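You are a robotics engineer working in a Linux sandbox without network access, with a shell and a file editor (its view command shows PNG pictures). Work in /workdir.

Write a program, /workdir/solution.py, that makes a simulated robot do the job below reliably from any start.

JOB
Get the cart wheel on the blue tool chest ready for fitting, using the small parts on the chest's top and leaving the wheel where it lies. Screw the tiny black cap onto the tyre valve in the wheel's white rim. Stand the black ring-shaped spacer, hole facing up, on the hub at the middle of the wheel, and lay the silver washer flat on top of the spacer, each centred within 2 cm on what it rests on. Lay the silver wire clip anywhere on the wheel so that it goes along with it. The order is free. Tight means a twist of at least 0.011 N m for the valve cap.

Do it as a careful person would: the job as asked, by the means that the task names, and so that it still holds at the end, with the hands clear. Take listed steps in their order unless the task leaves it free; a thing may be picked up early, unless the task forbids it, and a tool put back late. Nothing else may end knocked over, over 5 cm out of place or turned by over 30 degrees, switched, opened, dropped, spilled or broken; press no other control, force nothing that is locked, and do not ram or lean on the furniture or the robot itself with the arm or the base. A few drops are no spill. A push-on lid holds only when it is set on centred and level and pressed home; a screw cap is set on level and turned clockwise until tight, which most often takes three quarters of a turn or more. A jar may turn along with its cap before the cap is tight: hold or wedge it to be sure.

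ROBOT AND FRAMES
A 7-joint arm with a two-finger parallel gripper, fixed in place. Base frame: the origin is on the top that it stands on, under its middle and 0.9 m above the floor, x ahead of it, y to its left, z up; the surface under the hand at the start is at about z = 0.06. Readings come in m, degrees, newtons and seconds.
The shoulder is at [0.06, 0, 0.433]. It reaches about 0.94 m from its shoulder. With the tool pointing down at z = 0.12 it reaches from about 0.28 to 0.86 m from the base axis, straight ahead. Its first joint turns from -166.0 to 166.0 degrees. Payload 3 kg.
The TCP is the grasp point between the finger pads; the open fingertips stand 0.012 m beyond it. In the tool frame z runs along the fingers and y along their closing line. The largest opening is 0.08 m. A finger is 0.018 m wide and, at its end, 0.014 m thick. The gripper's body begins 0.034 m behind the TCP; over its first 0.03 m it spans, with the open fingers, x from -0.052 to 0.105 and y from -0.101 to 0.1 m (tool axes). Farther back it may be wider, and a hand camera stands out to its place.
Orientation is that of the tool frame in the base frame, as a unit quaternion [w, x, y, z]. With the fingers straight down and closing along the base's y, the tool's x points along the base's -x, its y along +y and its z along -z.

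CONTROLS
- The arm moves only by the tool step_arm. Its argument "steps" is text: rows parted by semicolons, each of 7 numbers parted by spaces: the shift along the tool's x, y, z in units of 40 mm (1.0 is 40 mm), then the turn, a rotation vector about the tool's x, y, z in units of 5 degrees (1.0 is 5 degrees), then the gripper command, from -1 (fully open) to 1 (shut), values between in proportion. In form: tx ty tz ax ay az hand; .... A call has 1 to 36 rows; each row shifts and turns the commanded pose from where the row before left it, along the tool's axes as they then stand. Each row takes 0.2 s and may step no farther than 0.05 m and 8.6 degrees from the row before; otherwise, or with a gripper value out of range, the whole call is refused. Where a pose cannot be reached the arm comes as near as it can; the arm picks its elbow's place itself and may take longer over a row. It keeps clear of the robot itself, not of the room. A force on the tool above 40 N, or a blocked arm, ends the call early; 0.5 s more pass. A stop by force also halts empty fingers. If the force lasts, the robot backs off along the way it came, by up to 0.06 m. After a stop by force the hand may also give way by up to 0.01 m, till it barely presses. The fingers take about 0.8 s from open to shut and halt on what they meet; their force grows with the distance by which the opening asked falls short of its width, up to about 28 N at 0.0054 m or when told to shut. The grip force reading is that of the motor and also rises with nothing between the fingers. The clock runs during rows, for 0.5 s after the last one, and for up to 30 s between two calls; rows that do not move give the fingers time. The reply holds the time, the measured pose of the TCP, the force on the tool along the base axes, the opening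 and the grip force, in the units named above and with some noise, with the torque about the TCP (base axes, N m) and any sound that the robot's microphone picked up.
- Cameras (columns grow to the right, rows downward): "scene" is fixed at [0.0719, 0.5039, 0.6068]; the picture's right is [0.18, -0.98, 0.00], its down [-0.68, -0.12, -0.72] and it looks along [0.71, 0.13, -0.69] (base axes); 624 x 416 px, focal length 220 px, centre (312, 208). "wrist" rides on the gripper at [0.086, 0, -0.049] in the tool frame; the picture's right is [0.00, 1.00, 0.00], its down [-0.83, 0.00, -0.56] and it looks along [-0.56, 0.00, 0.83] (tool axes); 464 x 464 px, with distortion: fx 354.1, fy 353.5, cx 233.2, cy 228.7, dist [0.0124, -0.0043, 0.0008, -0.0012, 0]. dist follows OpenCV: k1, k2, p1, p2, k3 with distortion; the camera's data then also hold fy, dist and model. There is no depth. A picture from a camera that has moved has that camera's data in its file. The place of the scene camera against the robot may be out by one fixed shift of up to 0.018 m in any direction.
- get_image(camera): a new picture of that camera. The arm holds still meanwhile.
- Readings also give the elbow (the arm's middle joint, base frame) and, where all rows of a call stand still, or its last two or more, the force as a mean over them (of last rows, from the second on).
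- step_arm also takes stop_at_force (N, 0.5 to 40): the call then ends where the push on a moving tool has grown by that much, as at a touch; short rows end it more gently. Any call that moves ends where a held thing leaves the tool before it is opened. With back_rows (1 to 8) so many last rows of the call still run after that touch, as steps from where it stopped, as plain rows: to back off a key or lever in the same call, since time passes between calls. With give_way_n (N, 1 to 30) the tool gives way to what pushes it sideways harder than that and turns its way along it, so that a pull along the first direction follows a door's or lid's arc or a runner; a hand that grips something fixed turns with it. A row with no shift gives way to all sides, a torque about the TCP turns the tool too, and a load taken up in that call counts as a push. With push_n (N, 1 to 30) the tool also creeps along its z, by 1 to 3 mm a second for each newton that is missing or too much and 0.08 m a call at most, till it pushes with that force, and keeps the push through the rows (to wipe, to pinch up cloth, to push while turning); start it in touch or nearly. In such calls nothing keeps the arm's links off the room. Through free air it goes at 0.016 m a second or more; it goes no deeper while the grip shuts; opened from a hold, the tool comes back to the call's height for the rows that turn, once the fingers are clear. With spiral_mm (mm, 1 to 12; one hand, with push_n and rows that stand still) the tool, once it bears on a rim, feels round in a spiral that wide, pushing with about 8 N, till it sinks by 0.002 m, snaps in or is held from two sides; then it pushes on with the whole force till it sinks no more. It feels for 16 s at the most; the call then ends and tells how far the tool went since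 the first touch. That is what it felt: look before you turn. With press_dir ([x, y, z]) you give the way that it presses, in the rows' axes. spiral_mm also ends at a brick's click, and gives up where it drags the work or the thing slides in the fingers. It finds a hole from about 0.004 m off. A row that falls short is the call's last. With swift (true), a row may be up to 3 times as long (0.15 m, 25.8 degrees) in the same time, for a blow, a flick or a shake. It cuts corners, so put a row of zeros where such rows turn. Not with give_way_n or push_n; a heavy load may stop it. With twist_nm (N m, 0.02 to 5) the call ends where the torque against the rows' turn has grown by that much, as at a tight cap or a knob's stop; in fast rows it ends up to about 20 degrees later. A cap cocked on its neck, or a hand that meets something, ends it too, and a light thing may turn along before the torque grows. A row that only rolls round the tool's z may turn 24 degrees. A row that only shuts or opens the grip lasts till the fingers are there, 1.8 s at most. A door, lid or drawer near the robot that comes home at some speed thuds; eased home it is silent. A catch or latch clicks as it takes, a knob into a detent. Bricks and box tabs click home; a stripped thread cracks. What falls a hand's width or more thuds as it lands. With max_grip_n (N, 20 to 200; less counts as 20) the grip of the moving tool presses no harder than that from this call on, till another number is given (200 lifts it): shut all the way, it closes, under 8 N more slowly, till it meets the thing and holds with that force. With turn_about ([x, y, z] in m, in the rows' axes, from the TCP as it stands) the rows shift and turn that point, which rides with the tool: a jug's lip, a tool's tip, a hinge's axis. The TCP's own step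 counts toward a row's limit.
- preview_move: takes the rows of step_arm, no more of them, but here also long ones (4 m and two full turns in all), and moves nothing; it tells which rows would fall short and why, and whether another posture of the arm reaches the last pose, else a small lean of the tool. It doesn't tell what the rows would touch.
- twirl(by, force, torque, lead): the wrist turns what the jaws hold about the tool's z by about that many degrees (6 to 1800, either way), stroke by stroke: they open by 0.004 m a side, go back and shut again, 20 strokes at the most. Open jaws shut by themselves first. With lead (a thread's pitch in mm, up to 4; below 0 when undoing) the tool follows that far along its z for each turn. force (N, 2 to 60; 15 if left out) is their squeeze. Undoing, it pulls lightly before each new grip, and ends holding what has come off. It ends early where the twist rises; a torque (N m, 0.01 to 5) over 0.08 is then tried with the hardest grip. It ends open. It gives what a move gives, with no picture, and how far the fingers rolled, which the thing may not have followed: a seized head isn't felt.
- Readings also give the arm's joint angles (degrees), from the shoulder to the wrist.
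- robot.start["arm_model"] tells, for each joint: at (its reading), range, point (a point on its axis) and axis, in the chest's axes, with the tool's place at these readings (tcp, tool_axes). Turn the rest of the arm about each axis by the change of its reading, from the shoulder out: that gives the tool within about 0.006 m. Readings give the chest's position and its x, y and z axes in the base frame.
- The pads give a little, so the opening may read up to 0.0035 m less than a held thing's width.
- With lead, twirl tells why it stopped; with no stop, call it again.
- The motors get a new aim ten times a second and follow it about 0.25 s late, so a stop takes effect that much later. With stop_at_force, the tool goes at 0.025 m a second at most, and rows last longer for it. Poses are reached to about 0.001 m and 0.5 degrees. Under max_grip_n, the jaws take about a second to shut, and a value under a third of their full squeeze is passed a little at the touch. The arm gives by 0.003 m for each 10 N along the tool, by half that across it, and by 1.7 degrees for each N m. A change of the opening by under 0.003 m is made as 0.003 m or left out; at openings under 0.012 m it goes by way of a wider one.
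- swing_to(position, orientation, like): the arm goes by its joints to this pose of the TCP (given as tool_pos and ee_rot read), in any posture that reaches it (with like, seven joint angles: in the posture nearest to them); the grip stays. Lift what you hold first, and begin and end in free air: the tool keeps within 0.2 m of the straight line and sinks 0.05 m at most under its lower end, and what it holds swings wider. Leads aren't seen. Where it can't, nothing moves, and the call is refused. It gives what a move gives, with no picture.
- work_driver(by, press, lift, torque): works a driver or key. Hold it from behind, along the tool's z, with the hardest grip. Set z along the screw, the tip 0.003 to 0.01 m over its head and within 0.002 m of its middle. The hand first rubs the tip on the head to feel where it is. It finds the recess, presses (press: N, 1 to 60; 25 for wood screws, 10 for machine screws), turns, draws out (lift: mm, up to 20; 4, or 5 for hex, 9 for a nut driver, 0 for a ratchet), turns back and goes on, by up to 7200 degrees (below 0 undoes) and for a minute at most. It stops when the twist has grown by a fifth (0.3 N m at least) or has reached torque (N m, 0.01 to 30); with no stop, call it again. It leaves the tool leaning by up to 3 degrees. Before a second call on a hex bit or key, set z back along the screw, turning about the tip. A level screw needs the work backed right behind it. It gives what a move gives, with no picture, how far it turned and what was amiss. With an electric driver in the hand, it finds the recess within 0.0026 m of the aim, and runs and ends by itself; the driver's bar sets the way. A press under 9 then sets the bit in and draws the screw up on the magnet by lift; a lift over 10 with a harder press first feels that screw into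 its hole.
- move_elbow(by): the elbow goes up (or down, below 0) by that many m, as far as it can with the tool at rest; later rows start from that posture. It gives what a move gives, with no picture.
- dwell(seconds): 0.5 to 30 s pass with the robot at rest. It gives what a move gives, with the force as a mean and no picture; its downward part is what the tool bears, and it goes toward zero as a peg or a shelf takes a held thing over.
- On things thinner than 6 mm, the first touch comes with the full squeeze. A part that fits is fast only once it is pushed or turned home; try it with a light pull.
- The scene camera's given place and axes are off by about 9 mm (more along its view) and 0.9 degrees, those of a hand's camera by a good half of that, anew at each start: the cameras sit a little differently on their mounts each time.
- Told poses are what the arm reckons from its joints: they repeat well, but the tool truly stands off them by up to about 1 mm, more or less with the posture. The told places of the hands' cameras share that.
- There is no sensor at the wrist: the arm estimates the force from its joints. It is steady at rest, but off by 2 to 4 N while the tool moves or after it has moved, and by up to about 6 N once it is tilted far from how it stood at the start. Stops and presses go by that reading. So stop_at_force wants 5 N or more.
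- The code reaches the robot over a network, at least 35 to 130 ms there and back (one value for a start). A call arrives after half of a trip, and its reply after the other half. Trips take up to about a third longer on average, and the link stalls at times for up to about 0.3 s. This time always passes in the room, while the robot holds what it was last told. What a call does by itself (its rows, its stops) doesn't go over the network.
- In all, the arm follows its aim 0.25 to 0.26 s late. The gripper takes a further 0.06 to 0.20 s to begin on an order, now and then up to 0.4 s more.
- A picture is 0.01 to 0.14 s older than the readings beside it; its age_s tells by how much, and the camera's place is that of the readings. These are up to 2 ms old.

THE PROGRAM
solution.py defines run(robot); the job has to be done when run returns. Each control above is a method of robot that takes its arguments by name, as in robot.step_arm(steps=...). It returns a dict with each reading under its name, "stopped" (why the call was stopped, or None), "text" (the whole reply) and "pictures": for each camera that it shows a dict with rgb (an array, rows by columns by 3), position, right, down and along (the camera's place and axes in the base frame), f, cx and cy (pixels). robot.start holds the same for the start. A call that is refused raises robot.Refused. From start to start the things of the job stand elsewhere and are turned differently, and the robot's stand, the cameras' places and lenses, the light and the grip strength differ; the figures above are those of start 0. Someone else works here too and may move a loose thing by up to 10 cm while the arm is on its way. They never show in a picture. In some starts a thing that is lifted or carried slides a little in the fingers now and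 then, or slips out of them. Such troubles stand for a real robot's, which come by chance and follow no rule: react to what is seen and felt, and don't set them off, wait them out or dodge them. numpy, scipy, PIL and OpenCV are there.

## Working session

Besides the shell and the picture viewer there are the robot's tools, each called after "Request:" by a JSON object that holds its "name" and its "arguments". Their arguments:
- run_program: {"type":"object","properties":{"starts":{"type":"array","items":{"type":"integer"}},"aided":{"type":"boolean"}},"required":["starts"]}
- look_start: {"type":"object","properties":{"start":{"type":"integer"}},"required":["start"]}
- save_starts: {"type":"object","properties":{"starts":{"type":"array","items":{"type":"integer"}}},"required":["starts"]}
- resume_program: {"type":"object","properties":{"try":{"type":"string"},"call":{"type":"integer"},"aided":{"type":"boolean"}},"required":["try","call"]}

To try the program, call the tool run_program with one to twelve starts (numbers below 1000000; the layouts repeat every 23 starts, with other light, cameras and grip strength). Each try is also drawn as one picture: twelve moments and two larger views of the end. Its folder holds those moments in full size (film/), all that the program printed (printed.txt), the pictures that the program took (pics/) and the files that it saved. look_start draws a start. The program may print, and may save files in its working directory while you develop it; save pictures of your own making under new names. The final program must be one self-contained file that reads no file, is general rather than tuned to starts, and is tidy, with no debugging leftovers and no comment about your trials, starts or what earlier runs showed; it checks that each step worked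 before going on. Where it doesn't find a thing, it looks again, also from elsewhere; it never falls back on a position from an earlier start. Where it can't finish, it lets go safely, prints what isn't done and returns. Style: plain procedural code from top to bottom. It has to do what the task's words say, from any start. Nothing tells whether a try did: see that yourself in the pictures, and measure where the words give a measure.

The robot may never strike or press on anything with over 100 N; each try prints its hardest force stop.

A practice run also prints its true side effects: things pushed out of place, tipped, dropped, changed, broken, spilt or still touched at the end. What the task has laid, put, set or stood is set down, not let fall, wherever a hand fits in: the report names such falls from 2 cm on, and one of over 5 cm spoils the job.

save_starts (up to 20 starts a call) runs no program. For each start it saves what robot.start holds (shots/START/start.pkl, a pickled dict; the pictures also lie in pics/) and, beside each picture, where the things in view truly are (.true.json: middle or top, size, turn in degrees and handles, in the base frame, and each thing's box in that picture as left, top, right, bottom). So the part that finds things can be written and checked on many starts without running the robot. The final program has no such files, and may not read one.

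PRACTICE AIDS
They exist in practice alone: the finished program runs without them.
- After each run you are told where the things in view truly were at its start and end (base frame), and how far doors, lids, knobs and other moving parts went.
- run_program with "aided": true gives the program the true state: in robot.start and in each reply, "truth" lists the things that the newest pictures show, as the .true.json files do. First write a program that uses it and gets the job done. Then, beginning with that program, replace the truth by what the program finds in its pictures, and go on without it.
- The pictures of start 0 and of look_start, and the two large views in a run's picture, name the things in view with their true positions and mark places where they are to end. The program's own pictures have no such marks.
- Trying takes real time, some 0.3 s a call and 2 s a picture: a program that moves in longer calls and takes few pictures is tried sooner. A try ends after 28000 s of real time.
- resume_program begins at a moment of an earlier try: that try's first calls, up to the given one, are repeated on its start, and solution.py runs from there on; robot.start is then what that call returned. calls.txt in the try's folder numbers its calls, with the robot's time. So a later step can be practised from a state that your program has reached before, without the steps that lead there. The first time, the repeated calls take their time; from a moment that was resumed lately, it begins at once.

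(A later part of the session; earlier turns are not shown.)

```bash
cd /workdir; for k in 71 68 52 55; do echo "=== $k"; grep 'FAILED\|examined\|changes\|shift\|INJECT\|SEEN\|Trace' runs/024_start$k/dbg.txt | cut -c1-230; done
```

```text
=== 71
SEEN 11 review t=33 spacer[523 711  11]/0/43 washer[677 591   1]/0/53
INJECT at row 3 of 9
  66.3 FAILED cap it is not in the fingers | pos [0.4014 0.3901 0.1554] ang [235.  -0.] w 0.0200 F [-1.   3.6 -0.4] stop None
SEEN 16 review t=73 spacer[523 711  11]/0/43 washer[677 591   1]/0/53
SEEN 21 examine t=97 spacer[523 711  11]/0/43 washer[677 591   1]/0/53 cap[466 626   5]/90/-134
SEEN 23 examine t=106 spacer[523 711  11]/0/43 washer[677 591   1]/0/53 cap[466 626   5]/90/-134
examined [467. 626.   0.] [('clip', 0.12), ('cap', 0.38), ('washer', 0.09), ('spacer', 0.11)] cap lying [465.5 626.2   5.4] 137
shift cap [  0.4622   0.6293   0.076  137.     -36.    ] 64 [-0.0026  0.      0.0113] 0.0095 -> [  0.5355   0.6011   0.0754 -43.      28.    ]
SEEN 26 examine t=154 spacer[523 711  11]/0/43 washer[677 591   1]/0/53 cap[537 600   6]/0/47
SEEN 27 examine t=159 spacer[523 711  11]/0/43 washer[677 591   1]/0/53 cap[537 600   6]/0/47
examined [539. 603.   0.] [('clip', 0.1), ('cap', 0.47), ('washer', 0.07), ('spacer', 0.09)] cap upright [537.3 599.7   6.6] -7.0
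SEEN 31 review t=344 spacer[523 711  11]/0/43 washer[677 591   1]/0/53 cap[401 390  72]/0/56
 374.5 FAILED spacer it is not in the fingers | pos [0.5212 0.7086 0.085 ] ang [237. -22.] w 0.0000 F [-1.2  2.8  2.2] stop None
SEEN 36 review t=383 spacer[580 688  11]/0/43 washer[677 591   1]/0/53 cap[401 390  72]/0/56
SEEN 41 examine t=407 spacer[580 688  11]/0/43 washer[677 591   1]/0/53
SEEN 43 examine t=416 spacer[580 688  11]/0/43 washer[677 591   1]/0/53
examined [579. 687.   0.] [('clip', 0.12), ('spacer', 0.72), ('washer', 0.26)] spacer upright [580.5 688.4  11.6] -7.0
INJECT at row 8 of 14
 442.7 FAILED spacer it is not in the fingers | pos [0.4372 0.3544 0.1681] ang [168. -36.] w 0.0338 F [0.9 3.2 0.5] stop None
SEEN 45 review t=451 spacer[528 542  11]/180/-26 washer[677 591   1]/0/53 cap[401 390  72]/0/56
SEEN 50 examine t=475 spacer[528 542  11]/180/-26 washer[677 591   1]/0/53
SEEN 51 examine t=480 spacer[528 542  11]/180/-26 washer[677 591   1]/0/53
examined [528. 537.   0.] [('clip', 0.12), ('spacer', 0.65), ('washer', 0.13)] spacer upright [528.5 542.4  11.6] -7.0
SEEN 55 review t=518
INJECT at row 11 of 13
 553.6 FAILED washer it is not in the fingers | pos [0.4384 0.3542 0.1865] ang [209. -28.] w 0.0405 F [-0.3  4.2 -0.4] stop None
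SEEN 60 review t=560 spacer[438 353  94]/180/-26 washer[467 381  48]/0/54 cap[401 390  72]/0/56
changes [(array([0.029, 0.032, 0.047]), array([0.0598], dtype=float32)), (array([-0.083 , -0.129 ,  0.0722]), array([0.0182], dtype=float32)), (array([-0.108 , -0.109 ,  0.0722]), array([0.0156], dtype=float32)), (array([-0.055 , 
SEEN 65 examine t=584 spacer[438 353  94]/180/-26 washer[467 381  48]/0/54 cap[401 390  72]/0/56
SEEN 67 examine t=592 spacer[438 353  94]/180/-26 washer[467 381  48]/0/54 clip[671 441   1]/90/135 cap[401 390  72]/0/56
examined [467. 386.  47.] [('washer', 0.64)] washer upright [466.4 381.   48.6] -7.0
shift washer [ 0.4691  0.3846  0.121  53.1519 -6.    ] 0 [0.0032 0.     0.0128] 0.03 -> [ 0.5437  0.5795  0.074  53.1519 -6.    ]
SEEN 70 examine t=627
SEEN 71 examine t=631
examined [540. 575.   0.] [('clip', 0.2), ('washer', 0.86)] washer upright [540.  575.7   1.6] -7.0
SEEN 75 review t=672 spacer[438 353  94]/180/-26 washer[437 353 106]/0/28 cap[401 390  72]/0/56
INJECT at row 13 of 18
 707.7 FAILED clip it is not in the fingers | pos [0.5505 0.3941 0.1648] ang [110.   0.] w 0.0224 F [0.5 2.3 1.7] stop None
SEEN 80 review t=717 spacer[438 353  94]/180/-26 washer[437 353 106]/0/28 cap[401 390  72]/0/56
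SEEN 85 examine t=740 spacer[438 353  94]/180/-26 washer[437 353 106]/0/28 clip[631 467   1]/90/-29
SEEN 87 examine t=749 spacer[438 353  94]/180/-26 washer[437 353 106]/0/28 clip[631 467   1]/90/-29
examined [630. 470.   0.] [('clip', 0.74)] clip upright [631.  471.2   1.9] 242
SEEN 90 examine t=786 spacer[438 353  94]/180/-26 washer[437 353 106]/0/28 clip[537 418  86]/90/-149 cap[401 390  72]/0/56
SEEN 91 examine t=793 spacer[438 353  94]/180/-26 washer[437 353 106]/0/28 clip[537 418  86]/90/-149 cap[401 390  72]/0/56
examined [540. 416.  85.] [('clip', 0.78)] clip upright [540.5 416.5  86.9] 122
SEEN 94 review t=812 spacer[438 353  94]/180/-26 washer[437 353 106]/0/28 clip[537 418  86]/90/-149 cap[401 390  72]/0/56
=== 68
SEEN 11 review t=36 spacer[697 569  11]/0/-68 washer[684 510   1]/0/88 clip[707 405   1]/90/135
INJECT at row 2 of 9
  69.3 FAILED cap it is not in the fingers | pos [0.4354 0.355  0.1561] ang [232.   0.] w 0.0194 F [-0.7 -0.6 -0.5] stop None
SEEN 16 review t=76 spacer[697 569  11]/0/-68 washer[684 510   1]/0/88 clip[707 405   1]/90/135
SEEN 21 examine t=101 spacer[697 569  11]/0/-68 washer[684 510   1]/0/88 clip[707 405   1]/90/135 cap[579 510   5]/90/-56
SEEN 23 examine t=110 spacer[697 569  11]/0/-68 washer[684 510   1]/0/88 clip[707 405   1]/90/135 cap[579 510   5]/90/-56
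examined [577. 512.   0.] [('washer', 0.11), ('cap', 0.44), ('spacer', 0.11), ('clip', 0.15)] cap lying [577.4 510.2   4.9] 37
shift cap [  0.578    0.5107   0.074  217.      10.    ] 0 [0.0008 0.     0.0091] 0.0095 -> [  0.5361   0.5999   0.074  157.      10.    ]
SEEN 26 examine t=150 spacer[697 569  11]/0/-68 washer[684 510   1]/0/88 clip[707 405   1]/90/135 cap[537 601   5]/90/-112
SEEN 27 examine t=155 spacer[697 569  11]/0/-68 washer[684 510   1]/0/88 clip[707 405   1]/90/135 cap[537 601   5]/90/-112
examined [535. 602.   0.] [('washer', 0.1), ('cap', 0.38), ('spacer', 0.11), ('clip', 0.12)] cap lying [535.7 600.7   4.9] 157
shift cap [  0.5315   0.6025   0.0756 157.     -36.    ] 64 [-0.0026  0.      0.0113] 0.0095 -> [  0.561    0.5951   0.0749 137.      28.    ]
SEEN 31 examine t=197 spacer[697 569  11]/0/-68 washer[684 510   1]/0/88 clip[707 405   1]/90/135 cap[559 597   6]/180/167
examined [558. 596.   0.] [('washer', 0.09), ('cap', 0.61), ('spacer', 0.08), ('clip', 0.08)] cap inverted [557.9 597.2   6.2] -7.0
shift cap [  0.5513   0.5996   0.0752 160.1819 -48.    ] 76 [-0.002   0.      0.0113] 0.0095 -> [  0.5408   0.5957   0.0739 140.1819  28.    ]
SEEN 36 examine t=248 spacer[697 569  11]/0/-68 washer[684 510   1]/0/88 clip[707 405   1]/90/135 cap[540 600   5]/90/51
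SEEN 39 examine t=262 spacer[697 569  11]/0/-68 washer[684 510   1]/0/88 clip[707 405   1]/90/135 cap[540 600   5]/90/51
examined [540. 599.   0.] [('washer', 0.08), ('cap', 0.41), ('spacer', 0.12), ('clip', 0.13)] cap lying [539.4 600.    4.9] 142
shift cap [  0.5358   0.6028   0.0756 142.     -36.    ] 64 [-0.0026  0.      0.0113] 0.0095 -> [  0.5394   0.5938   0.0749 122.      28.    ]
SEEN 41 examine t=296 spacer[697 569  11]/0/-68 washer[684 510   1]/0/88 clip[707 405   1]/90/135 cap[539 596   6]/0/-28
SEEN 43 examine t=305 spacer[697 569  11]/0/-68 washer[684 510   1]/0/88 clip[707 405   1]/90/135 cap[539 596   6]/0/-28
examined [540. 599.   0.] [('washer', 0.08), ('cap', 0.49), ('spacer', 0.09), ('clip', 0.11)] cap upright [538.2 595.5   6.2] -7.0
SEEN 46 review t=513 spacer[697 569  11]/0/-68 washer[684 510   1]/0/88 clip[707 405   1]/90/135 cap[437 355  72]/0/-28
INJECT at row 7 of 13
 549.0 FAILED spacer it is not in the fingers | pos [0.4723 0.3174 0.1667] ang [221. -26.] w 0.0342 F [ 0.5  2.5 -2.3] stop None
SEEN 51 review t=556 spacer[699 427  11]/180/81 washer[684 510   1]/0/88 clip[707 405   1]/90/135 cap[437 355  72]/0/-28
SEEN 56 examine t=581 spacer[699 427  11]/180/81 washer[684 510   1]/0/88 clip[707 405   1]/90/135
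SEEN 59 examine t=595 spacer[699 427  11]/180/81 washer[684 510   1]/0/88 clip[707 405   1]/90/135
examined [696. 434.   0.] [('washer', 0.2), ('spacer', 0.69), ('clip', 0.19)] spacer upright [697.9 426.7  11.2] -7.0
SEEN 61 review t=623 spacer[474 318  94]/180/81 washer[684 510   1]/0/88 clip[707 405   1]/90/135 cap[437 355  72]/0/-28
INJECT at row 4 of 11
 660.5 FAILED washer a move was stopped in row 2: the held thing left the tool | pos [0.6672 0.4972 0.0978] ang [220.  -8.] w 0.0000 F [-0.3  1.7 -0.8] stop row 2: the held thing left the tool
SEEN 66 review t=669 spacer[474 318  94]/180/81 washer[688 516   1]/0/107 clip[707 405   1]/90/135 cap[437 355  72]/0/-28
SEEN 71 examine t=693 spacer[474 318  94]/180/81 washer[688 516   1]/0/107 clip[707 405   1]/90/135
examined [687. 517.   0.] [('washer', 0.88), ('clip', 0.21)] washer upright [687.7 515.5   1.2] -7.0
SEEN 76 review t=737 spacer[474 318  94]/180/81 washer[474 319 106]/0/107 clip[707 405   1]/90/135 cap[437 355  72]/0/-28
SEEN 82 examine t=787 spacer[474 318  94]/180/81 washer[474 319 106]/0/107 clip[589 356  86]/90/20 cap[437 355  72]/0/-28
SEEN 83 examine t=792 spacer[474 318  94]/180/81 washer[474 319 106]/0/107 clip[589 356  86]/90/20 cap[437 355  72]/0/-28
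examined [586. 359.  86.] [('clip', 0.78)] clip upright [585.3 359.2  86.5] 290
SEEN 86 review t=812 spacer[474 318  94]/180/81 washer[474 319 106]/0/107 clip[589 356  86]/90/20 cap[437 355  72]/0/-28
=== 52
SEEN 11 review t=33 spacer[568 562  11]/0/-101 washer[628 478   1]/0/15
INJECT at row 8 of 11
  66.8 FAILED cap it is not in the fingers | pos [0.4526 0.2906 0.156 ] ang [231.  -0.] w 0.0191 F [ 0.6 -1.   0.9] stop None
SEEN 16 review t=74 spacer[568 562  11]/0/-101 washer[628 478   1]/0/15 cap[433 350  52]/90/97
SEEN 21 examine t=102 spacer[568 562  11]/0/-101 washer[628 478   1]/0/15 cap[433 350  52]/90/97
SEEN 23 examine t=110 spacer[568 562  11]/0/-101 washer[628 478   1]/0/15
examined [481. 459.   0.] [('clip', 0.18), ('washer', 0.09), ('spacer', 0.08), ('cap', 0.12)] cap lying [486.2 457.4   4.7] 137
SEEN 27 examine t=137 spacer[568 562  11]/0/-101 washer[628 478   1]/0/15
examined [420. 474.   0.] [('clip', 0.11), ('washer', 0.05), ('spacer', 0.09), ('cap', 0.09)] cap lying [426.2 476.4   4.7] 143
SEEN 31 examine t=161 spacer[568 562  11]/0/-101 washer[628 478   1]/0/15
examined [385. 475.   0.] [('clip', 0.12), ('washer', 0.08), ('spacer', 0.09), ('cap', 0.11)] cap lying [372.4 466.4   4.7] -2
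changes [(array([0.028, 0.036, 0.047]), array([0.1479], dtype=float32)), (array([0.002, 0.003, 0.082]), array([0.0078], dtype=float32)), (array([-0.004 , -0.159 ,  0.0679]), array([0.0068], dtype=float32)), (array([ 0.024 , -0.151
SEEN 35 examine t=184 spacer[568 562  11]/0/-101 washer[628 478   1]/0/15 cap[433 350  52]/90/97
examined [433. 349.  47.] [('cap', 0.52)] cap lying [432.7 349.2  51.7] 10
shift cap [  0.4327   0.3492   0.1194 190.       0.    ] 0 [-0.      0.      0.0078] 0.0095 -> [  0.6367   0.3392   0.0724 190.       0.    ]
SEEN 38 examine t=219 spacer[568 562  11]/0/-101 washer[628 478   1]/0/15 cap[636 339   5]/90/101
SEEN 39 examine t=223 spacer[568 562  11]/0/-101 washer[628 478   1]/0/15 clip[707 405   1]/90/135
examined [546. 394.   0.] [('clip', 0.13), ('washer', 0.08), ('spacer', 0.08), ('cap', 0.11)] cap lying [548.9 402.9   4.7] 120
SEEN 43 examine t=246 spacer[568 562  11]/0/-101 washer[628 478   1]/0/15 clip[707 405   1]/90/135 cap[636 339   5]/90/101
examined [562. 357.   0.] [('clip', 0.18), ('washer', 0.13), ('spacer', 0.11), ('cap', 0.13)] cap lying [566.9 368.9   4.7] 108
SEEN 47 examine t=269 spacer[568 562  11]/0/-101 washer[628 478   1]/0/15 clip[707 405   1]/90/135 cap[636 339   5]/90/101
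examined [574. 336.   0.] [('clip', 0.21), ('washer', 0.09), ('spacer', 0.14), ('cap', 0.16)] cap lying [567.4 332.7   4.7] 128
changes [(array([0.028, 0.036, 0.047]), array([0.1479], dtype=float32)), (array([0.002, 0.003, 0.082]), array([0.0078], dtype=float32)), (array([-0.004 , -0.159 ,  0.0679]), array([0.0068], dtype=float32)), (array([ 0.024 , -0.151
SEEN 51 examine t=293 spacer[568 562  11]/0/-101 washer[628 478   1]/0/15
examined [433. 349.  47.] [('cap', 0.07)] cap upright [444.  339.   52.9] -7.0
SEEN 55 examine t=312 spacer[568 562  11]/0/-101 washer[628 478   1]/0/15 clip[707 405   1]/90/135 cap[636 339   5]/90/101
examined [636. 340.   0.] [('clip', 0.13), ('washer', 0.12), ('spacer', 0.1), ('cap', 0.47)] cap lying [635.7 338.4   4.7] 12
shift cap [  0.6399   0.3393   0.0753 192.      30.    ] -78 [0.0016 0.     0.0113] 0.0095 -> [  0.645    0.3147   0.0723 -28.     -48.    ]
SEEN 60 examine t=371 spacer[568 562  11]/0/-101 washer[628 478   1]/0/15
SEEN 63 examine t=383 spacer[568 562  11]/0/-101 washer[628 478   1]/0/15 clip[707 405   1]/90/135 cap[638 320   6]/0/-114
examined [546. 394.   0.] [('clip', 0.15), ('washer', 0.09), ('spacer', 0.09), ('cap', 0.11)] cap lying [550.7 394.9   4.7] 45
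SEEN 67 examine t=406 spacer[568 562  11]/0/-101 washer[628 478   1]/0/15
examined [484. 138.   0.] [('clip', 0.18), ('washer', 0.07), ('spacer', 0.08), ('cap', 0.1)] cap lying [485.2 149.4   4.7] 22
SEEN 71 examine t=433 spacer[568 562  11]/0/-101 washer[628 478   1]/0/15 cap[638 320   6]/0/-114
examined [576. 327.   0.] [('clip', 0.21), ('washer', 0.1), ('spacer', 0.13), ('cap', 0.18)] cap lying [569.9 325.9   4.7] 95
changes [(array([0.028, 0.036, 0.047]), array([0.1479], dtype=float32)), (array([0.002, 0.003, 0.082]), array([0.0078], dtype=float32)), (array([-0.004 , -0.159 ,  0.0679]), array([0.0068], dtype=float32)), (array([ 0.024 , -0.151
SEEN 75 examine t=457 spacer[568 562  11]/0/-101 washer[628 478   1]/0/15
examined [433. 349.  47.] [('cap', 0.08)] cap upright [444.7 339.   52.9] -7.0
SEEN 77 examine t=468 spacer[568 562  11]/0/-101 washer[628 478   1]/0/15 cap[638 320   6]/0/-114
SEEN 79 examine t=476 spacer[568 562  11]/0/-101 washer[628 478   1]/0/15 clip[707 405   1]/90/135 cap[638 320   6]/0/-114
examined [567. 360.   0.] [('clip', 0.18), ('washer', 0.1), ('spacer', 0.11), ('cap', 0.14)] cap lying [563.2 364.9   4.7] 147
SEEN 83 examine t=500 spacer[568 562  11]/0/-101 washer[628 478   1]/0/15 clip[707 405   1]/90/135 cap[638 320   6]/0/-114
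examined [576. 255.   0.] [('clip', 0.24), ('washer', 0.09), ('spacer', 0.15), ('cap', 0.13)] clip upright [557.7 275.9   1.2] 78
SEEN 86 examine t=517 spacer[568 562  11]/0/-101 washer[628 478   1]/0/15 clip[707 405   1]/90/135 cap[638 320   6]/0/-114
SEEN 87 examine t=522 spacer[568 562  11]/0/-101 washer[628 478   1]/0/15 clip[707 405   1]/90/135 cap[638 320   6]/0/-114
examined [645. 328.   0.] [('clip', 0.1), ('washer', 0.1), ('spacer', 0.1), ('cap', 0.52)] cap upright [637.4 319.4   5.9] -7.0
SEEN 91 review t=762 spacer[568 562  11]/0/-101 washer[628 478   1]/0/15 cap[453 292  72]/0/-117
INJECT at row 4 of 11
 795.3 FAILED spacer it is not in the fingers | pos [0.4055 0.3118 0.1641] ang [228.  -0.] w 0.0343 F [ 2.6 -0.1 -0.7] stop None
SEEN 96 review t=803 spacer[518 474  11]/90/-92 washer[628 478   1]/0/15 cap[453 292  72]/0/-117
SEEN 101 examine t=830 spacer[518 474  11]/90/-92 washer[628 478   1]/0/15
SEEN 103 examine t=839 spacer[518 474  11]/90/-92 washer[628 478   1]/0/15
examined [514. 472.   0.] [('clip', 0.22), ('washer', 0.22), ('spacer', 0.56)] spacer lying [518.2 473.4  11.9] -2
shift spacer [  0.5189   0.4745   0.0744 235.9382  16.    ] 0 [-0.0005  0.      0.0027] 0.03138447544991288 -> [  0.4974   0.5602   0.0744 235.9382  16.    ]
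SEEN 106 examine t=883 spacer[500 558  11]/90/-95 washer[628 478   1]/0/15
SEEN 107 examine t=887 spacer[500 558  11]/90/-95 washer[628 478   1]/0/15
examined [498. 556.   0.] [('clip', 0.15), ('washer', 0.14), ('spacer', 0.52)] spacer lying [500.2 556.9  11.9] -7
shift spacer [ 0.5002  0.5572  0.073  83.     -4.    ] 0 [0.0002 0.     0.0011] 0.022 -> [ 0.5167  0.5795  0.073  83.     -4.    ]
SEEN 111 examine t=934 spacer[517 580  11]/90/-97 washer[628 478   1]/0/15
examined [514. 579.   0.] [('clip', 0.14), ('washer', 0.14), ('spacer', 0.51)] spacer lying [516.9 579.4  11.9] 170
shift spacer [  0.5113   0.5804   0.0783 170.     -42.    ] 70 [-0.      0.      0.0085] 0.024 -> [  0.5206   0.5585   0.0784 170.      28.    ]
SEEN 116 examine t=984 spacer[521 560  11]/180/-71 washer[628 478   1]/0/15
SEEN 119 examine t=998 spacer[521 560  11]/180/-71 washer[628 478   1]/0/15
examined [520. 559.   0.] [('clip', 0.14), ('washer', 0.13), ('spacer', 0.68)] spacer upright [521.2 559.4  10.9] -7.0
SEEN 121 review t=1025 spacer[405 313  94]/180/-70 washer[628 478   1]/0/15 cap[453 292  72]/0/-117
SEEN 127 review t=1071 spacer[405 313  94]/180/-70 washer[405 313 106]/0/18 cap[453 292  72]/0/-117
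SEEN 133 examine t=1117 spacer[405 313  94]/180/-70 washer[405 313 106]/0/18 clip[523 345  86]/90/17 cap[453 292  72]/0/-117
SEEN 135 examine t=1128 spacer[405 313  94]/180/-70 washer[405 313 106]/0/18 clip[523 345  86]/90/17 cap[453 292  72]/0/-117
examined [521. 346.  86.] [('clip', 0.74)] clip upright [520.5 346.6  86.2] 287
SEEN 137 review t=1143 spacer[405 313  94]/180/-70 washer[405 313 106]/0/18 clip[523 345  86]/90/17 cap[453 292  72]/0/-117
=== 55
SEEN 11 review t=35 spacer[514 612  11]/0/166 washer[588 507   1]/0/-27 clip[707 405   1]/90/135
INJECT at row 11 of 14
  71.0 FAILED cap it is not in the fingers | pos [0.451  0.2081 0.1624] ang [231.   0.] w 0.0193 F [0.2 0.4 0.4] stop None
SEEN 16 review t=80 spacer[514 612  11]/0/166 washer[588 507   1]/0/-27 clip[707 405   1]/90/135 cap[463 278  53]/0/137
SEEN 21 examine t=108 spacer[514 612  11]/0/166 washer[588 507   1]/0/-27 clip[707 405   1]/90/135 cap[463 278  53]/0/137
SEEN 23 examine t=117 spacer[514 612  11]/0/166 washer[588 507   1]/0/-27 clip[707 405   1]/90/135
examined [410. 411.   0.] [('clip', 0.08), ('cap', 0.08), ('washer', 0.05), ('spacer', 0.07)] cap lying [406.3 422.5   4.9] 63
SEEN 27 examine t=145 spacer[514 612  11]/0/166 washer[588 507   1]/0/-27 clip[707 405   1]/90/135
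examined [332. 399.   0.] [('clip', 0.13), ('cap', 0.1), ('washer', 0.07), ('spacer', 0.07)] cap upright [342.5 385.    6.1] -7.0
SEEN 31 examine t=170 spacer[514 612  11]/0/166 washer[588 507   1]/0/-27 clip[707 405   1]/90/135
examined [351. 456.   0.] [('clip', 0.11), ('cap', 0.05), ('washer', 0.03), ('spacer', 0.04)] cap upright [360.  450.8   6.1] -7.0
changes [(array([0.014, 0.017, 0.047]), array([0.0888], dtype=float32)), (array([0.146 , 0.008 , 0.0776]), array([0.0103], dtype=float32)), (array([-0.069 , -0.131 ,  0.0762]), array([0.0066], dtype=float32)), (array([-0.071 ,  0.
SEEN 35 examine t=194 spacer[514 612  11]/0/166 washer[588 507   1]/0/-27 clip[707 405   1]/90/135
examined [464. 277.  47.] [('cap', 0.35)] cap upright [462.8 278.8  53.1] -7.0
shift cap [  0.4657   0.2828   0.1216 234.6852   0.    ] 0 [-0.005   0.      0.0085] 0.0095 -> [  0.4999   0.4836   0.0746 234.6852   0.    ]
SEEN 38 examine t=231 spacer[514 612  11]/0/166 washer[588 507   1]/0/-27 clip[707 405   1]/90/135 cap[497 479   6]/0/136
SEEN 39 examine t=235 spacer[514 612  11]/0/166 washer[588 507   1]/0/-27 clip[707 405   1]/90/135 cap[497 479   6]/0/136
examined [500. 482.   0.] [('clip', 0.09), ('cap', 0.43), ('washer', 0.09), ('spacer', 0.1)] cap upright [497.5 478.8   6.1] -7.0
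SEEN 43 review t=404 spacer[514 612  11]/0/166 washer[588 507   1]/0/-27 clip[707 405   1]/90/135 cap[451 208  72]/0/112
INJECT at row 7 of 13
 440.8 FAILED spacer it is not in the fingers | pos [0.4498 0.2602 0.1654] ang [233.  -0.] w 0.0342 F [0.7 0.3 0.4] stop None
SEEN 48 review t=448 spacer[507 446  11]/0/-34 washer[588 507   1]/0/-27 clip[707 405   1]/90/135 cap[451 208  72]/0/112
SEEN 53 examine t=477 spacer[507 446  11]/0/-34 washer[588 507   1]/0/-27 clip[707 405   1]/90/135
SEEN 55 examine t=486 spacer[507 446  11]/0/-34 washer[588 507   1]/0/-27 clip[707 405   1]/90/135
examined [501. 443.   0.] [('washer', 0.2), ('clip', 0.14), ('spacer', 0.68)] spacer upright [507.5 446.3  11.1] -7.0
SEEN 58 review t=525 spacer[449 259  94]/0/-50 washer[588 507   1]/0/-27 clip[707 405   1]/90/135 cap[451 208  72]/0/112
INJECT at row 4 of 11
 561.1 FAILED washer it is not in the fingers | pos [0.4505 0.2579 0.184 ] ang [224.  -0.] w 0.0398 F [0.3 0.9 0.1] stop None
SEEN 63 review t=568 spacer[449 259  94]/0/-50 washer[538 416   1]/0/-20 clip[707 405   1]/90/135 cap[451 208  72]/0/112
SEEN 68 examine t=597 spacer[449 259  94]/0/-50 washer[538 416   1]/0/-20 clip[707 405   1]/90/135
SEEN 71 examine t=611 spacer[449 259  94]/0/-50 washer[538 416   1]/0/-20 clip[707 405   1]/90/135
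examined [542. 419.   0.] [('washer', 0.83), ('clip', 0.32)] washer upright [538.5 415.5   1.1] -7.0
 637.9 FAILED washer a move was stopped in row 2: the held thing left the tool | pos [0.5402 0.4179 0.1503] ang [241.  26.] w 0.0000 F [0.5 0.  0.6] stop row 2: the held thing left the tool
SEEN 72 review t=645 spacer[449 259  94]/0/-50 washer[534 394   1]/0/-22 clip[707 405   1]/90/135 cap[451 208  72]/0/112
SEEN 77 examine t=670 spacer[449 259  94]/0/-50 washer[534 394   1]/0/-22 clip[707 405   1]/90/135
SEEN 79 examine t=679 spacer[449 259  94]/0/-50 washer[534 394   1]/0/-22 clip[707 405   1]/90/135
examined [540. 402.   0.] [('washer', 0.53), ('clip', 0.28)] washer upright [534.3 394.5   1.1] -7.0
 683.0 FAILED washer there is no room to grip it | pos [0.5387 0.4023 0.1884] ang [-50.  -5.] w 0.0796 F [ 0.1 -0.7  0. ] stop None
SEEN 81 review t=721 spacer[449 259  94]/0/-50 washer[534 394   1]/0/-22 clip[707 405   1]/90/135 cap[451 208  72]/0/112
SEEN 86 examine t=745 spacer[449 259  94]/0/-50 washer[534 394   1]/0/-22 clip[707 405   1]/90/135
SEEN 87 examine t=753 spacer[449 259  94]/0/-50 washer[534 394   1]/0/-22 clip[707 405   1]/90/135
examined [542. 404.   0.] [('washer', 0.53), ('clip', 0.28)] washer upright [534.  394.5   1.1] -7.0
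 761.4 FAILED washer there is no room to grip it | pos [0.5402 0.405  0.1879] ang [-50.  -5.] w 0.0796 F [0.  0.2 1.6] stop None
SEEN 90 review t=800 spacer[449 259  94]/0/-50 washer[534 394   1]/0/-22 clip[707 405   1]/90/135 cap[451 208  72]/0/112
SEEN 96 examine t=847 spacer[449 259  94]/0/-50 washer[534 394   1]/0/-22 clip[558 315  86]/90/29 cap[451 208  72]/0/112
SEEN 99 examine t=863 spacer[449 259  94]/0/-50 washer[534 394   1]/0/-22 clip[558 315  86]/90/29
examined [555. 319.  86.] [('clip', 0.79)] clip upright [555.4 317.3  86.4] 300
SEEN 100 review t=875 spacer[449 259  94]/0/-50 washer[534 394   1]/0/-22 clip[558 315  86]/90/29 cap[451 208  72]/0/112
```

```bash
cd /workdir && for k in 59 61 63 64; do echo "=== $k"; grep 'FAILED\|examined\|shift\|INJECT\|Trace' runs/024_start$k/dbg.txt | cut -c1-230; done
```

```text
=== 59
INJECT at row 0 of 11
  69.4 FAILED cap it is not in the fingers | pos [ 0.5022 -0.1681  0.1542] ang [184.  -0.] w 0.0192 F [ 0.6 -0.3  1.8] stop None
examined [714.  42.   0.] [('clip', 0.09), ('spacer', 0.07), ('cap', 0.43), ('washer', 0.07)] cap upright [710.3  40.8   6.3] -7.0
INJECT at row 7 of 11
 354.4 FAILED spacer it is not in the fingers | pos [ 0.4516 -0.1552  0.1659] ang [177.  -0.] w 0.0336 F [ 1.  -2.3 -0.1] stop None
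examined [510.  18.   0.] [('clip', 0.09), ('spacer', 0.06), ('washer', 0.05)] spacer lying [519.8  -8.4  12.3] 22
examined [ 560. -108.   85.] [('spacer', 0.63)] spacer upright [ 557.6 -106.4   96.3] -7.0
shift spacer [  0.5576  -0.1064   0.1598 167.9274   0.    ] 0 [0.     0.     0.0035] 0.024 -> [  0.6796  -0.1099   0.0748 167.9274   0.    ]
examined [ 678. -110.    0.] [('clip', 0.1), ('spacer', 0.62), ('washer', 0.1)] spacer upright [ 679.8 -109.4   11.3] -7.0
INJECT at row 6 of 12
 534.6 FAILED washer it is not in the fingers | pos [ 0.45   -0.1549  0.184 ] ang [173.  -0.] w 0.0397 F [ 0.1 -1.6  1. ] stop None
examined [ 624. -101.    0.] [('clip', 0.25), ('washer', 0.74)] washer upright [ 618.3 -104.4    1.3] -7.0
 606.1 FAILED washer it is not in the fingers | pos [ 0.6278 -0.1017  0.0753] ang [ 19. -42.] w 0.0000 F [-2.3 -3.7  2.5] stop None
examined [ 326. -242.   72.] [('washer', 0.15)] washer upright [ 325.6 -237.7   82.3] -7.0
examined [ 375. -287.   73.] [('washer', 0.14)] washer upright [ 375.3 -283.9   76.3] -7.0
examined [ 613. -105.    0.] [('clip', 0.25), ('washer', 0.39)] washer upright [ 599.6 -108.4    1.3] -7.0
 706.5 FAILED washer there is no room to grip it | pos [ 0.6131 -0.1035  0.1883] ang [-101.   -5.] w 0.0800 F [ 0.8 -0.2  2.5] stop None
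examined [ 346. -262.   74.] [('washer', 0.13)] washer upright [ 352.3 -265.9   76.3] -7.0
examined [ 310. -159.   81.] [('washer', 0.14)] washer upright [ 302.1 -145.4   76.3] -7.0
examined [ 613. -105.    0.] [('clip', 0.24), ('washer', 0.4)] washer upright [ 599.1 -106.9    1.3] -7.0
 836.9 FAILED washer there is no room to grip it | pos [ 0.6132 -0.1038  0.1884] ang [-101.   -5.] w 0.0800 F [-2.5  0.2  0.6] stop None
examined [ 569. -179.   86.] [('clip', 0.73)] clip upright [ 569.9 -178.9   86.6] 258
=== 61
INJECT at row 9 of 12
  69.8 FAILED cap it is not in the fingers | pos [ 0.4432 -0.1251  0.155 ] ang [184.  -0.] w 0.0197 F [ 0.6 -2.6  1.2] stop None
examined [517.  75.   0.] [('spacer', 0.03), ('cap', 0.05), ('washer', 0.03), ('clip', 0.06)] cap lying [528.3  76.4   4.4] 32
examined [ 476. -155.   47.] [('cap', 0.46)] cap lying [ 476.  -153.6   51.4] 127
shift cap [  0.476   -0.1536   0.1192 127.       0.    ] 0 [-0.      0.      0.0078] 0.0095 -> [  0.659   -0.2709   0.0722 127.       0.    ]
 160.8 FAILED cap the hand met something on its way down | pos [ 0.4769 -0.1536  0.1298] ang [127.  -0.] w 0.0155 F [ 0.2 -0.2  2.1] stop row 2: touch
examined [ 475. -155.   47.] [('cap', 0.45)] cap lying [ 475.  -153.6   51.4] 128
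shift cap [  0.4748  -0.1533   0.1197 128.      -4.    ] 0 [-0.0002  0.      0.0084] 0.0095 -> [  0.6787  -0.1508   0.0727 168.      -4.    ]
 217.7 FAILED cap the hand met something on its way down | pos [ 0.4768 -0.1524  0.128 ] ang [128.  -4.] w 0.0155 F [ 1.4 -2.   3.8] stop row 2: touch
examined [ 475. -155.   47.] [('cap', 0.43)] cap lying [ 474.5 -154.1   51.4] 128
shift cap [ 0.4745 -0.1541  0.1192 38.      0.    ] 0 [-0.      0.      0.0078] 0.012 -> [ 0.619   0.0291  0.0722 38.      0.    ]
examined [622.  29.   0.] [('spacer', 0.08), ('cap', 0.33), ('washer', 0.08), ('clip', 0.09)] cap lying [620.   27.9   4.4] 123
shift cap [  0.6168   0.0329   0.0747 123.     -48.    ] 76 [-0.0037  0.      0.0113] 0.0095 -> [  0.6437   0.042    0.0739 123.      28.    ]
examined [643.  48.   0.] [('spacer', 0.07), ('cap', 0.37), ('washer', 0.07), ('clip', 0.08)] cap upright [640.   46.9   5.7] -7.0
INJECT at row 2 of 12
 603.3 FAILED spacer it is not in the fingers | pos [ 0.4386 -0.1762  0.1638] ang [174.  -0.] w 0.0338 F [ 0.9 -1.7  2.7] stop None
examined [733. -90.   0.] [('spacer', 0.38), ('washer', 0.09), ('clip', 0.1)] spacer lying [726.5 -90.6  11.7] 157
shift spacer [  0.7226  -0.0889   0.079  -23.      30.    ] -78 [0.     0.     0.0085] 0.024 -> [  0.7219  -0.0765   0.0763 -63.     -48.    ]
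examined [721. -75.   0.] [('spacer', 0.52), ('washer', 0.09), ('clip', 0.08)] spacer upright [720.  -74.1  10.7] -7.0
 724.1 FAILED spacer it is not in the fingers | pos [ 0.7197 -0.0729  0.0732] ang [173.  -0.] w 0.0007 F [-0.9 -0.6  2. ] stop None
examined [694.  -3.   0.] [('spacer', 0.53), ('washer', 0.09), ('clip', 0.09)] spacer upright [692.8  -5.1  10.7] -7.0
INJECT at row 9 of 13
 844.6 FAILED washer it is not in the fingers | pos [ 0.4395 -0.1761  0.1835] ang [162.  -0.] w 0.0399 F [ 0.1 -2.   0.7] stop None
examined [ 547. -192.   85.] [('washer', 0.83)] washer upright [ 545.3 -194.4   85.7] -7.0
shift washer [  0.5453  -0.1944   0.1572 158.1746   0.    ] 0 [-0.      0.      0.0115] 0.03 -> [  0.659   -0.2509   0.0722 158.1746   0.    ]
examined [ 659. -250.    0.] [('washer', 0.78), ('clip', 0.18)] washer upright [ 658.8 -250.6    0.7] -7.0
INJECT at row 1 of 15
1010.7 FAILED clip it is not in the fingers | pos [ 0.5579 -0.1913  0.1635] ang [82.  0.] w 0.0228 F [ 1.3 -3.2  2.1] stop None
examined [ 731. -213.    0.] [('clip', 0.72)] clip upright [ 729.8 -212.9    1. ] -2
examined [ 558. -191.   86.] [('clip', 0.72)] clip upright [ 558.2 -190.1   86. ] 263
=== 63
INJECT at row 7 of 11
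  70.9 FAILED cap it is not in the fingers | pos [ 0.4911 -0.1585  0.1565] ang [184.  -0.] w 0.0192 F [-0.3 -0.3  0. ] stop None
examined [466.  45.   0.] [('clip', 0.14), ('washer', 0.05), ('cap', 0.1), ('spacer', 0.1)] cap lying [455.8  38.3   4.9] 142
examined [523.  72.   0.] [('clip', 0.05), ('washer', 0.04), ('cap', 0.04), ('spacer', 0.05)] cap lying [516.1  72.8   4.9] 35
examined [504.  32.   0.] [('clip', 0.13), ('washer', 0.07), ('cap', 0.13), ('spacer', 0.1)] cap lying [508.8  27.    4.9] 163
examined [ 478. -138.   47.] [('cap', 0.43)] cap lying [ 477.6 -137.    51.9] 137
shift cap [  0.4776  -0.137    0.1196 137.       0.    ] 0 [-0.      0.      0.0078] 0.0095 -> [  0.6183  -0.2707   0.0726 137.       0.    ]
examined [ 595. -190.    0.] [('clip', 0.13), ('washer', 0.06), ('cap', 0.13), ('spacer', 0.09)] cap lying [ 595.3 -202.     4.9] 55
examined [ 621. -270.    0.] [('clip', 0.13), ('washer', 0.11), ('cap', 0.38), ('spacer', 0.1)] cap lying [ 619.3 -269.7    4.9] 137
shift cap [  0.6227  -0.2728   0.0755 -43.     -36.    ] 64 [-0.0026  0.      0.0113] 0.0095 -> [  0.6259  -0.2711   0.0749 177.      28.    ]
examined [ 622. -273.    0.] [('clip', 0.08), ('washer', 0.09), ('cap', 0.58), ('spacer', 0.08)] cap inverted [ 621.1 -270.7    6.1] -7.0
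shift cap [  0.628   -0.2696   0.0752   9.2413 -48.    ] 76 [-0.002   0.      0.0113] 0.0095 -> [ 0.7958 -0.1174  0.0739 69.2413 28.    ]
examined [603. -97.   0.] [('clip', 0.12), ('washer', 0.05), ('cap', 0.11), ('spacer', 0.09)] cap lying [611.6 -94.5   4.9] 100
examined [ 795. -112.    0.] [('clip', 0.15), ('washer', 0.1), ('cap', 0.36), ('spacer', 0.12)] cap lying [ 794.6 -110.2    4.9] 70
shift cap [   0.796    -0.1062    0.0755 -110.       30.    ] -78 [0.0016 0.     0.0113] 0.0095 -> [   0.7951   -0.1196    0.0725 -110.      -48.    ]
examined [603. -96.   0.] [('clip', 0.12), ('washer', 0.05), ('cap', 0.12), ('spacer', 0.09)] cap lying [ 614.1 -108.5    4.9] 107
examined [ 606. -132.    0.] [('clip', 0.11), ('washer', 0.06), ('cap', 0.09), ('spacer', 0.06)] cap lying [ 612.8 -140.7    4.9] 65
examined [582. -39.   0.] [('clip', 0.1), ('washer', 0.05), ('cap', 0.11), ('spacer', 0.06)] cap lying [593.3 -42.5   4.9] 100
examined [ 478. -138.   47.] [('cap', 0.11)] cap lying [ 471.8 -123.7   51.9] 110
examined [ 301. -170.   72.] [('cap', 0.34)] cap lying [ 300.8 -156.7   79.9] 102
shift cap [ 0.2952 -0.1579  0.149  12.     10.    ] 0 [-0.0041  0.      0.01  ] 0.012 -> [ 0.6927  0.0281  0.074  12.     10.    ]
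 535.5 FAILED cap it is not in the fingers | pos [ 0.2945 -0.1575  0.1479] ang [12. 10.] w 0.0000 F [-2.6  2.3  4.7] stop None
examined [ 452. -128.   82.] [('cap', 0.24)] cap lying [ 447.8 -126.    86.9] 30
 592.8 FAILED cap a move was out of reach, approached as far as the arm can | pos [ 0.3083 -0.14    0.227 ] ang [137.  -5.] w 0.0799 F [ 1.6 -1.7  0.3] stop None
examined [ 311. -170.   80.] [('cap', 0.31)] cap lying [ 300.8 -157.    79.9] 102
shift cap [ 0.2952 -0.1582  0.149  12.     10.    ] 0 [-0.0041  0.      0.01  ] 0.012 -> [ 0.6927  0.0281  0.074  12.     10.    ]
 654.9 FAILED cap it is not in the fingers | pos [ 0.2952 -0.158   0.1486] ang [12. 10.] w 0.0000 F [-3.3  0.2  3.9] stop None
examined [ 305. -171.   75.] [('cap', 0.36)] cap lying [ 309.6 -184.7   79.9] 113
shift cap [ 0.3043 -0.187   0.149  23.     10.    ] 0 [-0.0041  0.      0.01  ] 0.012 -> [  0.6596  -0.2763   0.074  103.      10.    ]
 720.9 FAILED cap it is not in the fingers | pos [ 0.3041 -0.1872  0.1475] ang [23. 10.] w 0.0000 F [-2.7  1.5  7.6] stop None
examined [448.  26.  72.] [('cap', 0.2)] cap lying [435.6  22.5  79.9] 5
examined [ 449. -130.   82.] [('cap', 0.23)] cap lying [ 448.3 -127.    86.9] 8
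examined [ 799. -111.    0.] [('clip', 0.1), ('washer', 0.09), ('cap', 0.49), ('spacer', 0.07)] cap upright [ 798.6 -111.7    6.1] -7.0
INJECT at row 3 of 11
1055.3 FAILED spacer it is not in the fingers | pos [ 0.4496 -0.1273  0.1653] ang [176.   0.] w 0.0336 F [0.9 1.  0.6] stop None
examined [640. -66.   0.] [('spacer', 0.7), ('washer', 0.18), ('clip', 0.15)] spacer upright [639.8 -64.7  11.1] -7.0
1126.6 FAILED spacer it is not in the fingers | pos [ 0.6409 -0.0641  0.0774] ang [194.  14.] w 0.0000 F [ 0.6 -1.5  0.3] stop None
examined [ 723. -100.    0.] [('spacer', 0.65), ('washer', 0.16), ('clip', 0.13)] spacer upright [724.6 -98.7  11.1] -7.0
INJECT at row 5 of 11
1246.3 FAILED washer it is not in the fingers | pos [ 0.4475 -0.1262  0.1839] ang [166.   0.] w 0.0401 F [ 0.4 -1.3  2.1] stop None
examined [ 640. -154.    0.] [('washer', 0.86), ('clip', 0.2)] washer upright [ 640.3 -154.5    1.1] -7.0
INJECT at row 11 of 17
1364.8 FAILED clip a move was stopped in row 5: the held thing left the tool | pos [ 0.6925 -0.2016  0.1077] ang [154.  -0.] w 0.0000 F [-0.7 -0.2  0.3] stop row 5: the held thing left the tool
examined [ 718. -211.    0.] [('clip', 0.79)] clip upright [ 717.8 -210.2    1.4] 345
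examined [ 562. -162.   86.] [('clip', 0.78)] clip upright [ 562.9 -162.3   86.4] 253
=== 64
INJECT at row 5 of 11
  71.5 FAILED cap it is not in the fingers | pos [0.4398 0.0348 0.1547] ang [188.   0.] w 0.0194 F [-1.1  1.1  1. ] stop None
examined [616. 102.   0.] [('spacer', 0.08), ('clip', 0.12), ('cap', 0.61), ('washer', 0.1)] cap inverted [622.8 102.8   5.7] -7.0
shift cap [  0.6298   0.1028   0.0748   0.3501 -48.    ] 76 [-0.002   0.      0.0113] 0.0095 -> [ 0.7148  0.0919  0.0735 60.3501 28.    ]
examined [717.  93.   0.] [('spacer', 0.08), ('clip', 0.12), ('cap', 0.4), ('washer', 0.1)] cap lying [718.5  93.3   4.5] 63
shift cap [  0.7206   0.0973   0.0751  63.     -36.    ] 64 [-0.0026  0.      0.0113] 0.0095 -> [ 0.7148  0.0913  0.0745 63.     28.    ]
examined [720.  94.   0.] [('spacer', 0.09), ('clip', 0.1), ('cap', 0.52), ('washer', 0.11)] cap upright [715.8  92.5   5.7] -7.0
INJECT at row 6 of 13
 425.7 FAILED spacer a move was stopped in row 5: the held thing left the tool | pos [ 0.6879 -0.0017  0.1292] ang [180.   0.] w 0.0000 F [-0.3  0.3  0.2] stop row 5: the held thing left the tool
examined [760.   3.   0.] [('spacer', 0.65), ('clip', 0.14), ('washer', 0.12)] spacer upright [760.3   2.   10.7] -7.0
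INJECT at row 6 of 10
 542.9 FAILED washer it is not in the fingers | pos [ 0.4464 -0.016   0.1838] ang [177.   0.] w 0.0397 F [-0.7  0.3  0.1] stop None
examined [609. -42.   0.] [('washer', 0.08), ('clip', 0.13)] washer upright [616.3 -46.    0.7] -7.0
examined [604.  27.   0.] [('washer', 0.07), ('clip', 0.16)] washer upright [586.   21.5   0.7] -7.0
examined [499. -27.  47.] [('washer', 0.31)] washer upright [506.5 -26.   47.7] -7.0
shift washer [  0.5011  -0.0247   0.1201 -13.3275  -6.    ] 0 [-0.0068  0.      0.0117] 0.03 -> [  0.6929  -0.0407   0.0731 -13.3275  -6.    ]
 649.7 FAILED washer it is not in the fingers | pos [ 0.5014 -0.0248  0.1221] ang [-14.  -6.] w 0.0000 F [-0.6 -0.1  3. ] stop None
examined [497. -31.  47.] [('washer', 0.45)] washer upright [506.2 -24.2  47.7] -7.0
shift washer [ 0.501  -0.0239  0.1198 -3.1053 -4.    ] 0 [-0.0061  0.      0.0117] 0.03 -> [ 0.693  -0.0617  0.0728 -3.1053 -4.    ]
examined [705. -63.   0.] [('washer', 0.88), ('clip', 0.2)] washer upright [705.  -62.5   0.7] -7.0
INJECT at row 4 of 18
 813.5 FAILED clip it is not in the fingers | pos [ 0.5526 -0.0714  0.1647] ang [62. -0.] w 0.0226 F [-1.2  1.1 -0.2] stop None
examined [ 697. -149.    0.] [('clip', 0.77)] clip upright [ 696.3 -146.7    1. ] 337
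examined [553. -72.  86.] [('clip', 0.73)] clip upright [553.  -71.8  86. ] 243
```

```bash
cd /workdir && cat viz/crop.py viz/common.py | head -90; grep -n 'LOOK\|SEEN' runs/024_start71/dbg.txt | sed -n 38,56p | cut -c1-100
```

```text
exec(open('viz/common.py').read())
# crop.py cols gamma kind run:tag ...   crops round the kind's true/known place
ims=[];labs=[]
for a in sys.argv[4:]:
    r,tag=a.split(':'); L=load(glob.glob('runs/%s_start%s'%tuple(r.split('_')))[0])
    for j,l in enumerate(L):
        if l['tag']!=tag and str(j) not in tag.split(','): continue
        s,v=view_of(l); kind=sys.argv[3]
        t=[t for t in l['truth'] if NAME.get(t['name'])==kind]
        p=np.array(t[0]['centre']) if t else s['parts'][kind]['pos'] if kind in s['parts'] else None
        if p is None: continue
        u=project(v,p[None])[0]; h=int((0.02 if kind=='cap' else 0.036)*354/np.linalg.norm(p-v['origin']))
        im=cv2.getRectSubPix(v['rgb'],(2*h,2*h),tuple(map(float,u)))
        im=((im[:,:,::-1].clip(0,255)/255.)**float(sys.argv[2])*255).astype(np.uint8)
        ims.append(cv2.resize(im,(200,200),interpolation=cv2.INTER_CUBIC)); labs.append('%s %d %s'%(r[4:],j,t and (t[0]['tilt'],int(t[0]['yaw']))))
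montage(ims,int(sys.argv[1]),'viz/m.png',labs)
for f in ('p1_core','p2_wheel','p3_parts'): exec(open(f'dev/{f}.py').read())
import pickle, glob, sys, time
from collections import defaultdict
sys.path.insert(0,'viz'); from mont import montage
np.set_printoptions(precision=4, suppress=True, linewidth=160)
NAME={'valve cap':'cap','wheel spacer':'spacer','axle washer':'washer','axle clip':'clip','cart wheel':'wheel'}
def view_of(l,**over):
    class R:
        def get_image(self,camera): return {'pictures':{'wrist':l['pic']}}
    s=dict(l['state'],robot=R(),reading=l['reading']); s.setdefault('mount',np.zeros(6)); s.update(over); return s,look(s)
def load(d): return pickle.load(open(d+'/log.pkl','rb'))
70:LOOK 37 review t=387
71:LOOK 38 review t=391
72:LOOK 39 review t=395
75:LOOK 40 likely_places t=405
76:SEEN 41 examine t=407 spacer[580 688  11]/0/43 washer[677 591   1]/0/53
77:LOOK 42 examine t=412
78:SEEN 43 examine t=416 spacer[580 688  11]/0/43 washer[677 591   1]/0/53
79:LOOK 44 examine t=421
84:SEEN 45 review t=451 spacer[528 542  11]/180/-26 washer[677 591   1]/0/53 cap[401 390  72]/0/56
85:LOOK 46 review t=455
86:LOOK 47 review t=459
87:LOOK 48 review t=463
90:LOOK 49 likely_places t=473
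91:SEEN 50 examine t=475 spacer[528 542  11]/180/-26 washer[677 591   1]/0/53
92:SEEN 51 examine t=480 spacer[528 542  11]/180/-26 washer[677 591   1]/0/53
93:LOOK 52 examine t=484
94:LOOK 53 examine t=488
97:LOOK 54 bring_to_wheel t=509 inhand [-0.2  0.2  6.2] want [0.5 0.  4.9] tilt 180
101:SEEN 55 review t=518
```

```bash
cd /workdir && python viz/crop.py 4 0.6 spacer "024_71:41,42,43,44" "024_71:50,51,52,53" "024_52:101,102,103,104"
```

```text
(no output)
```

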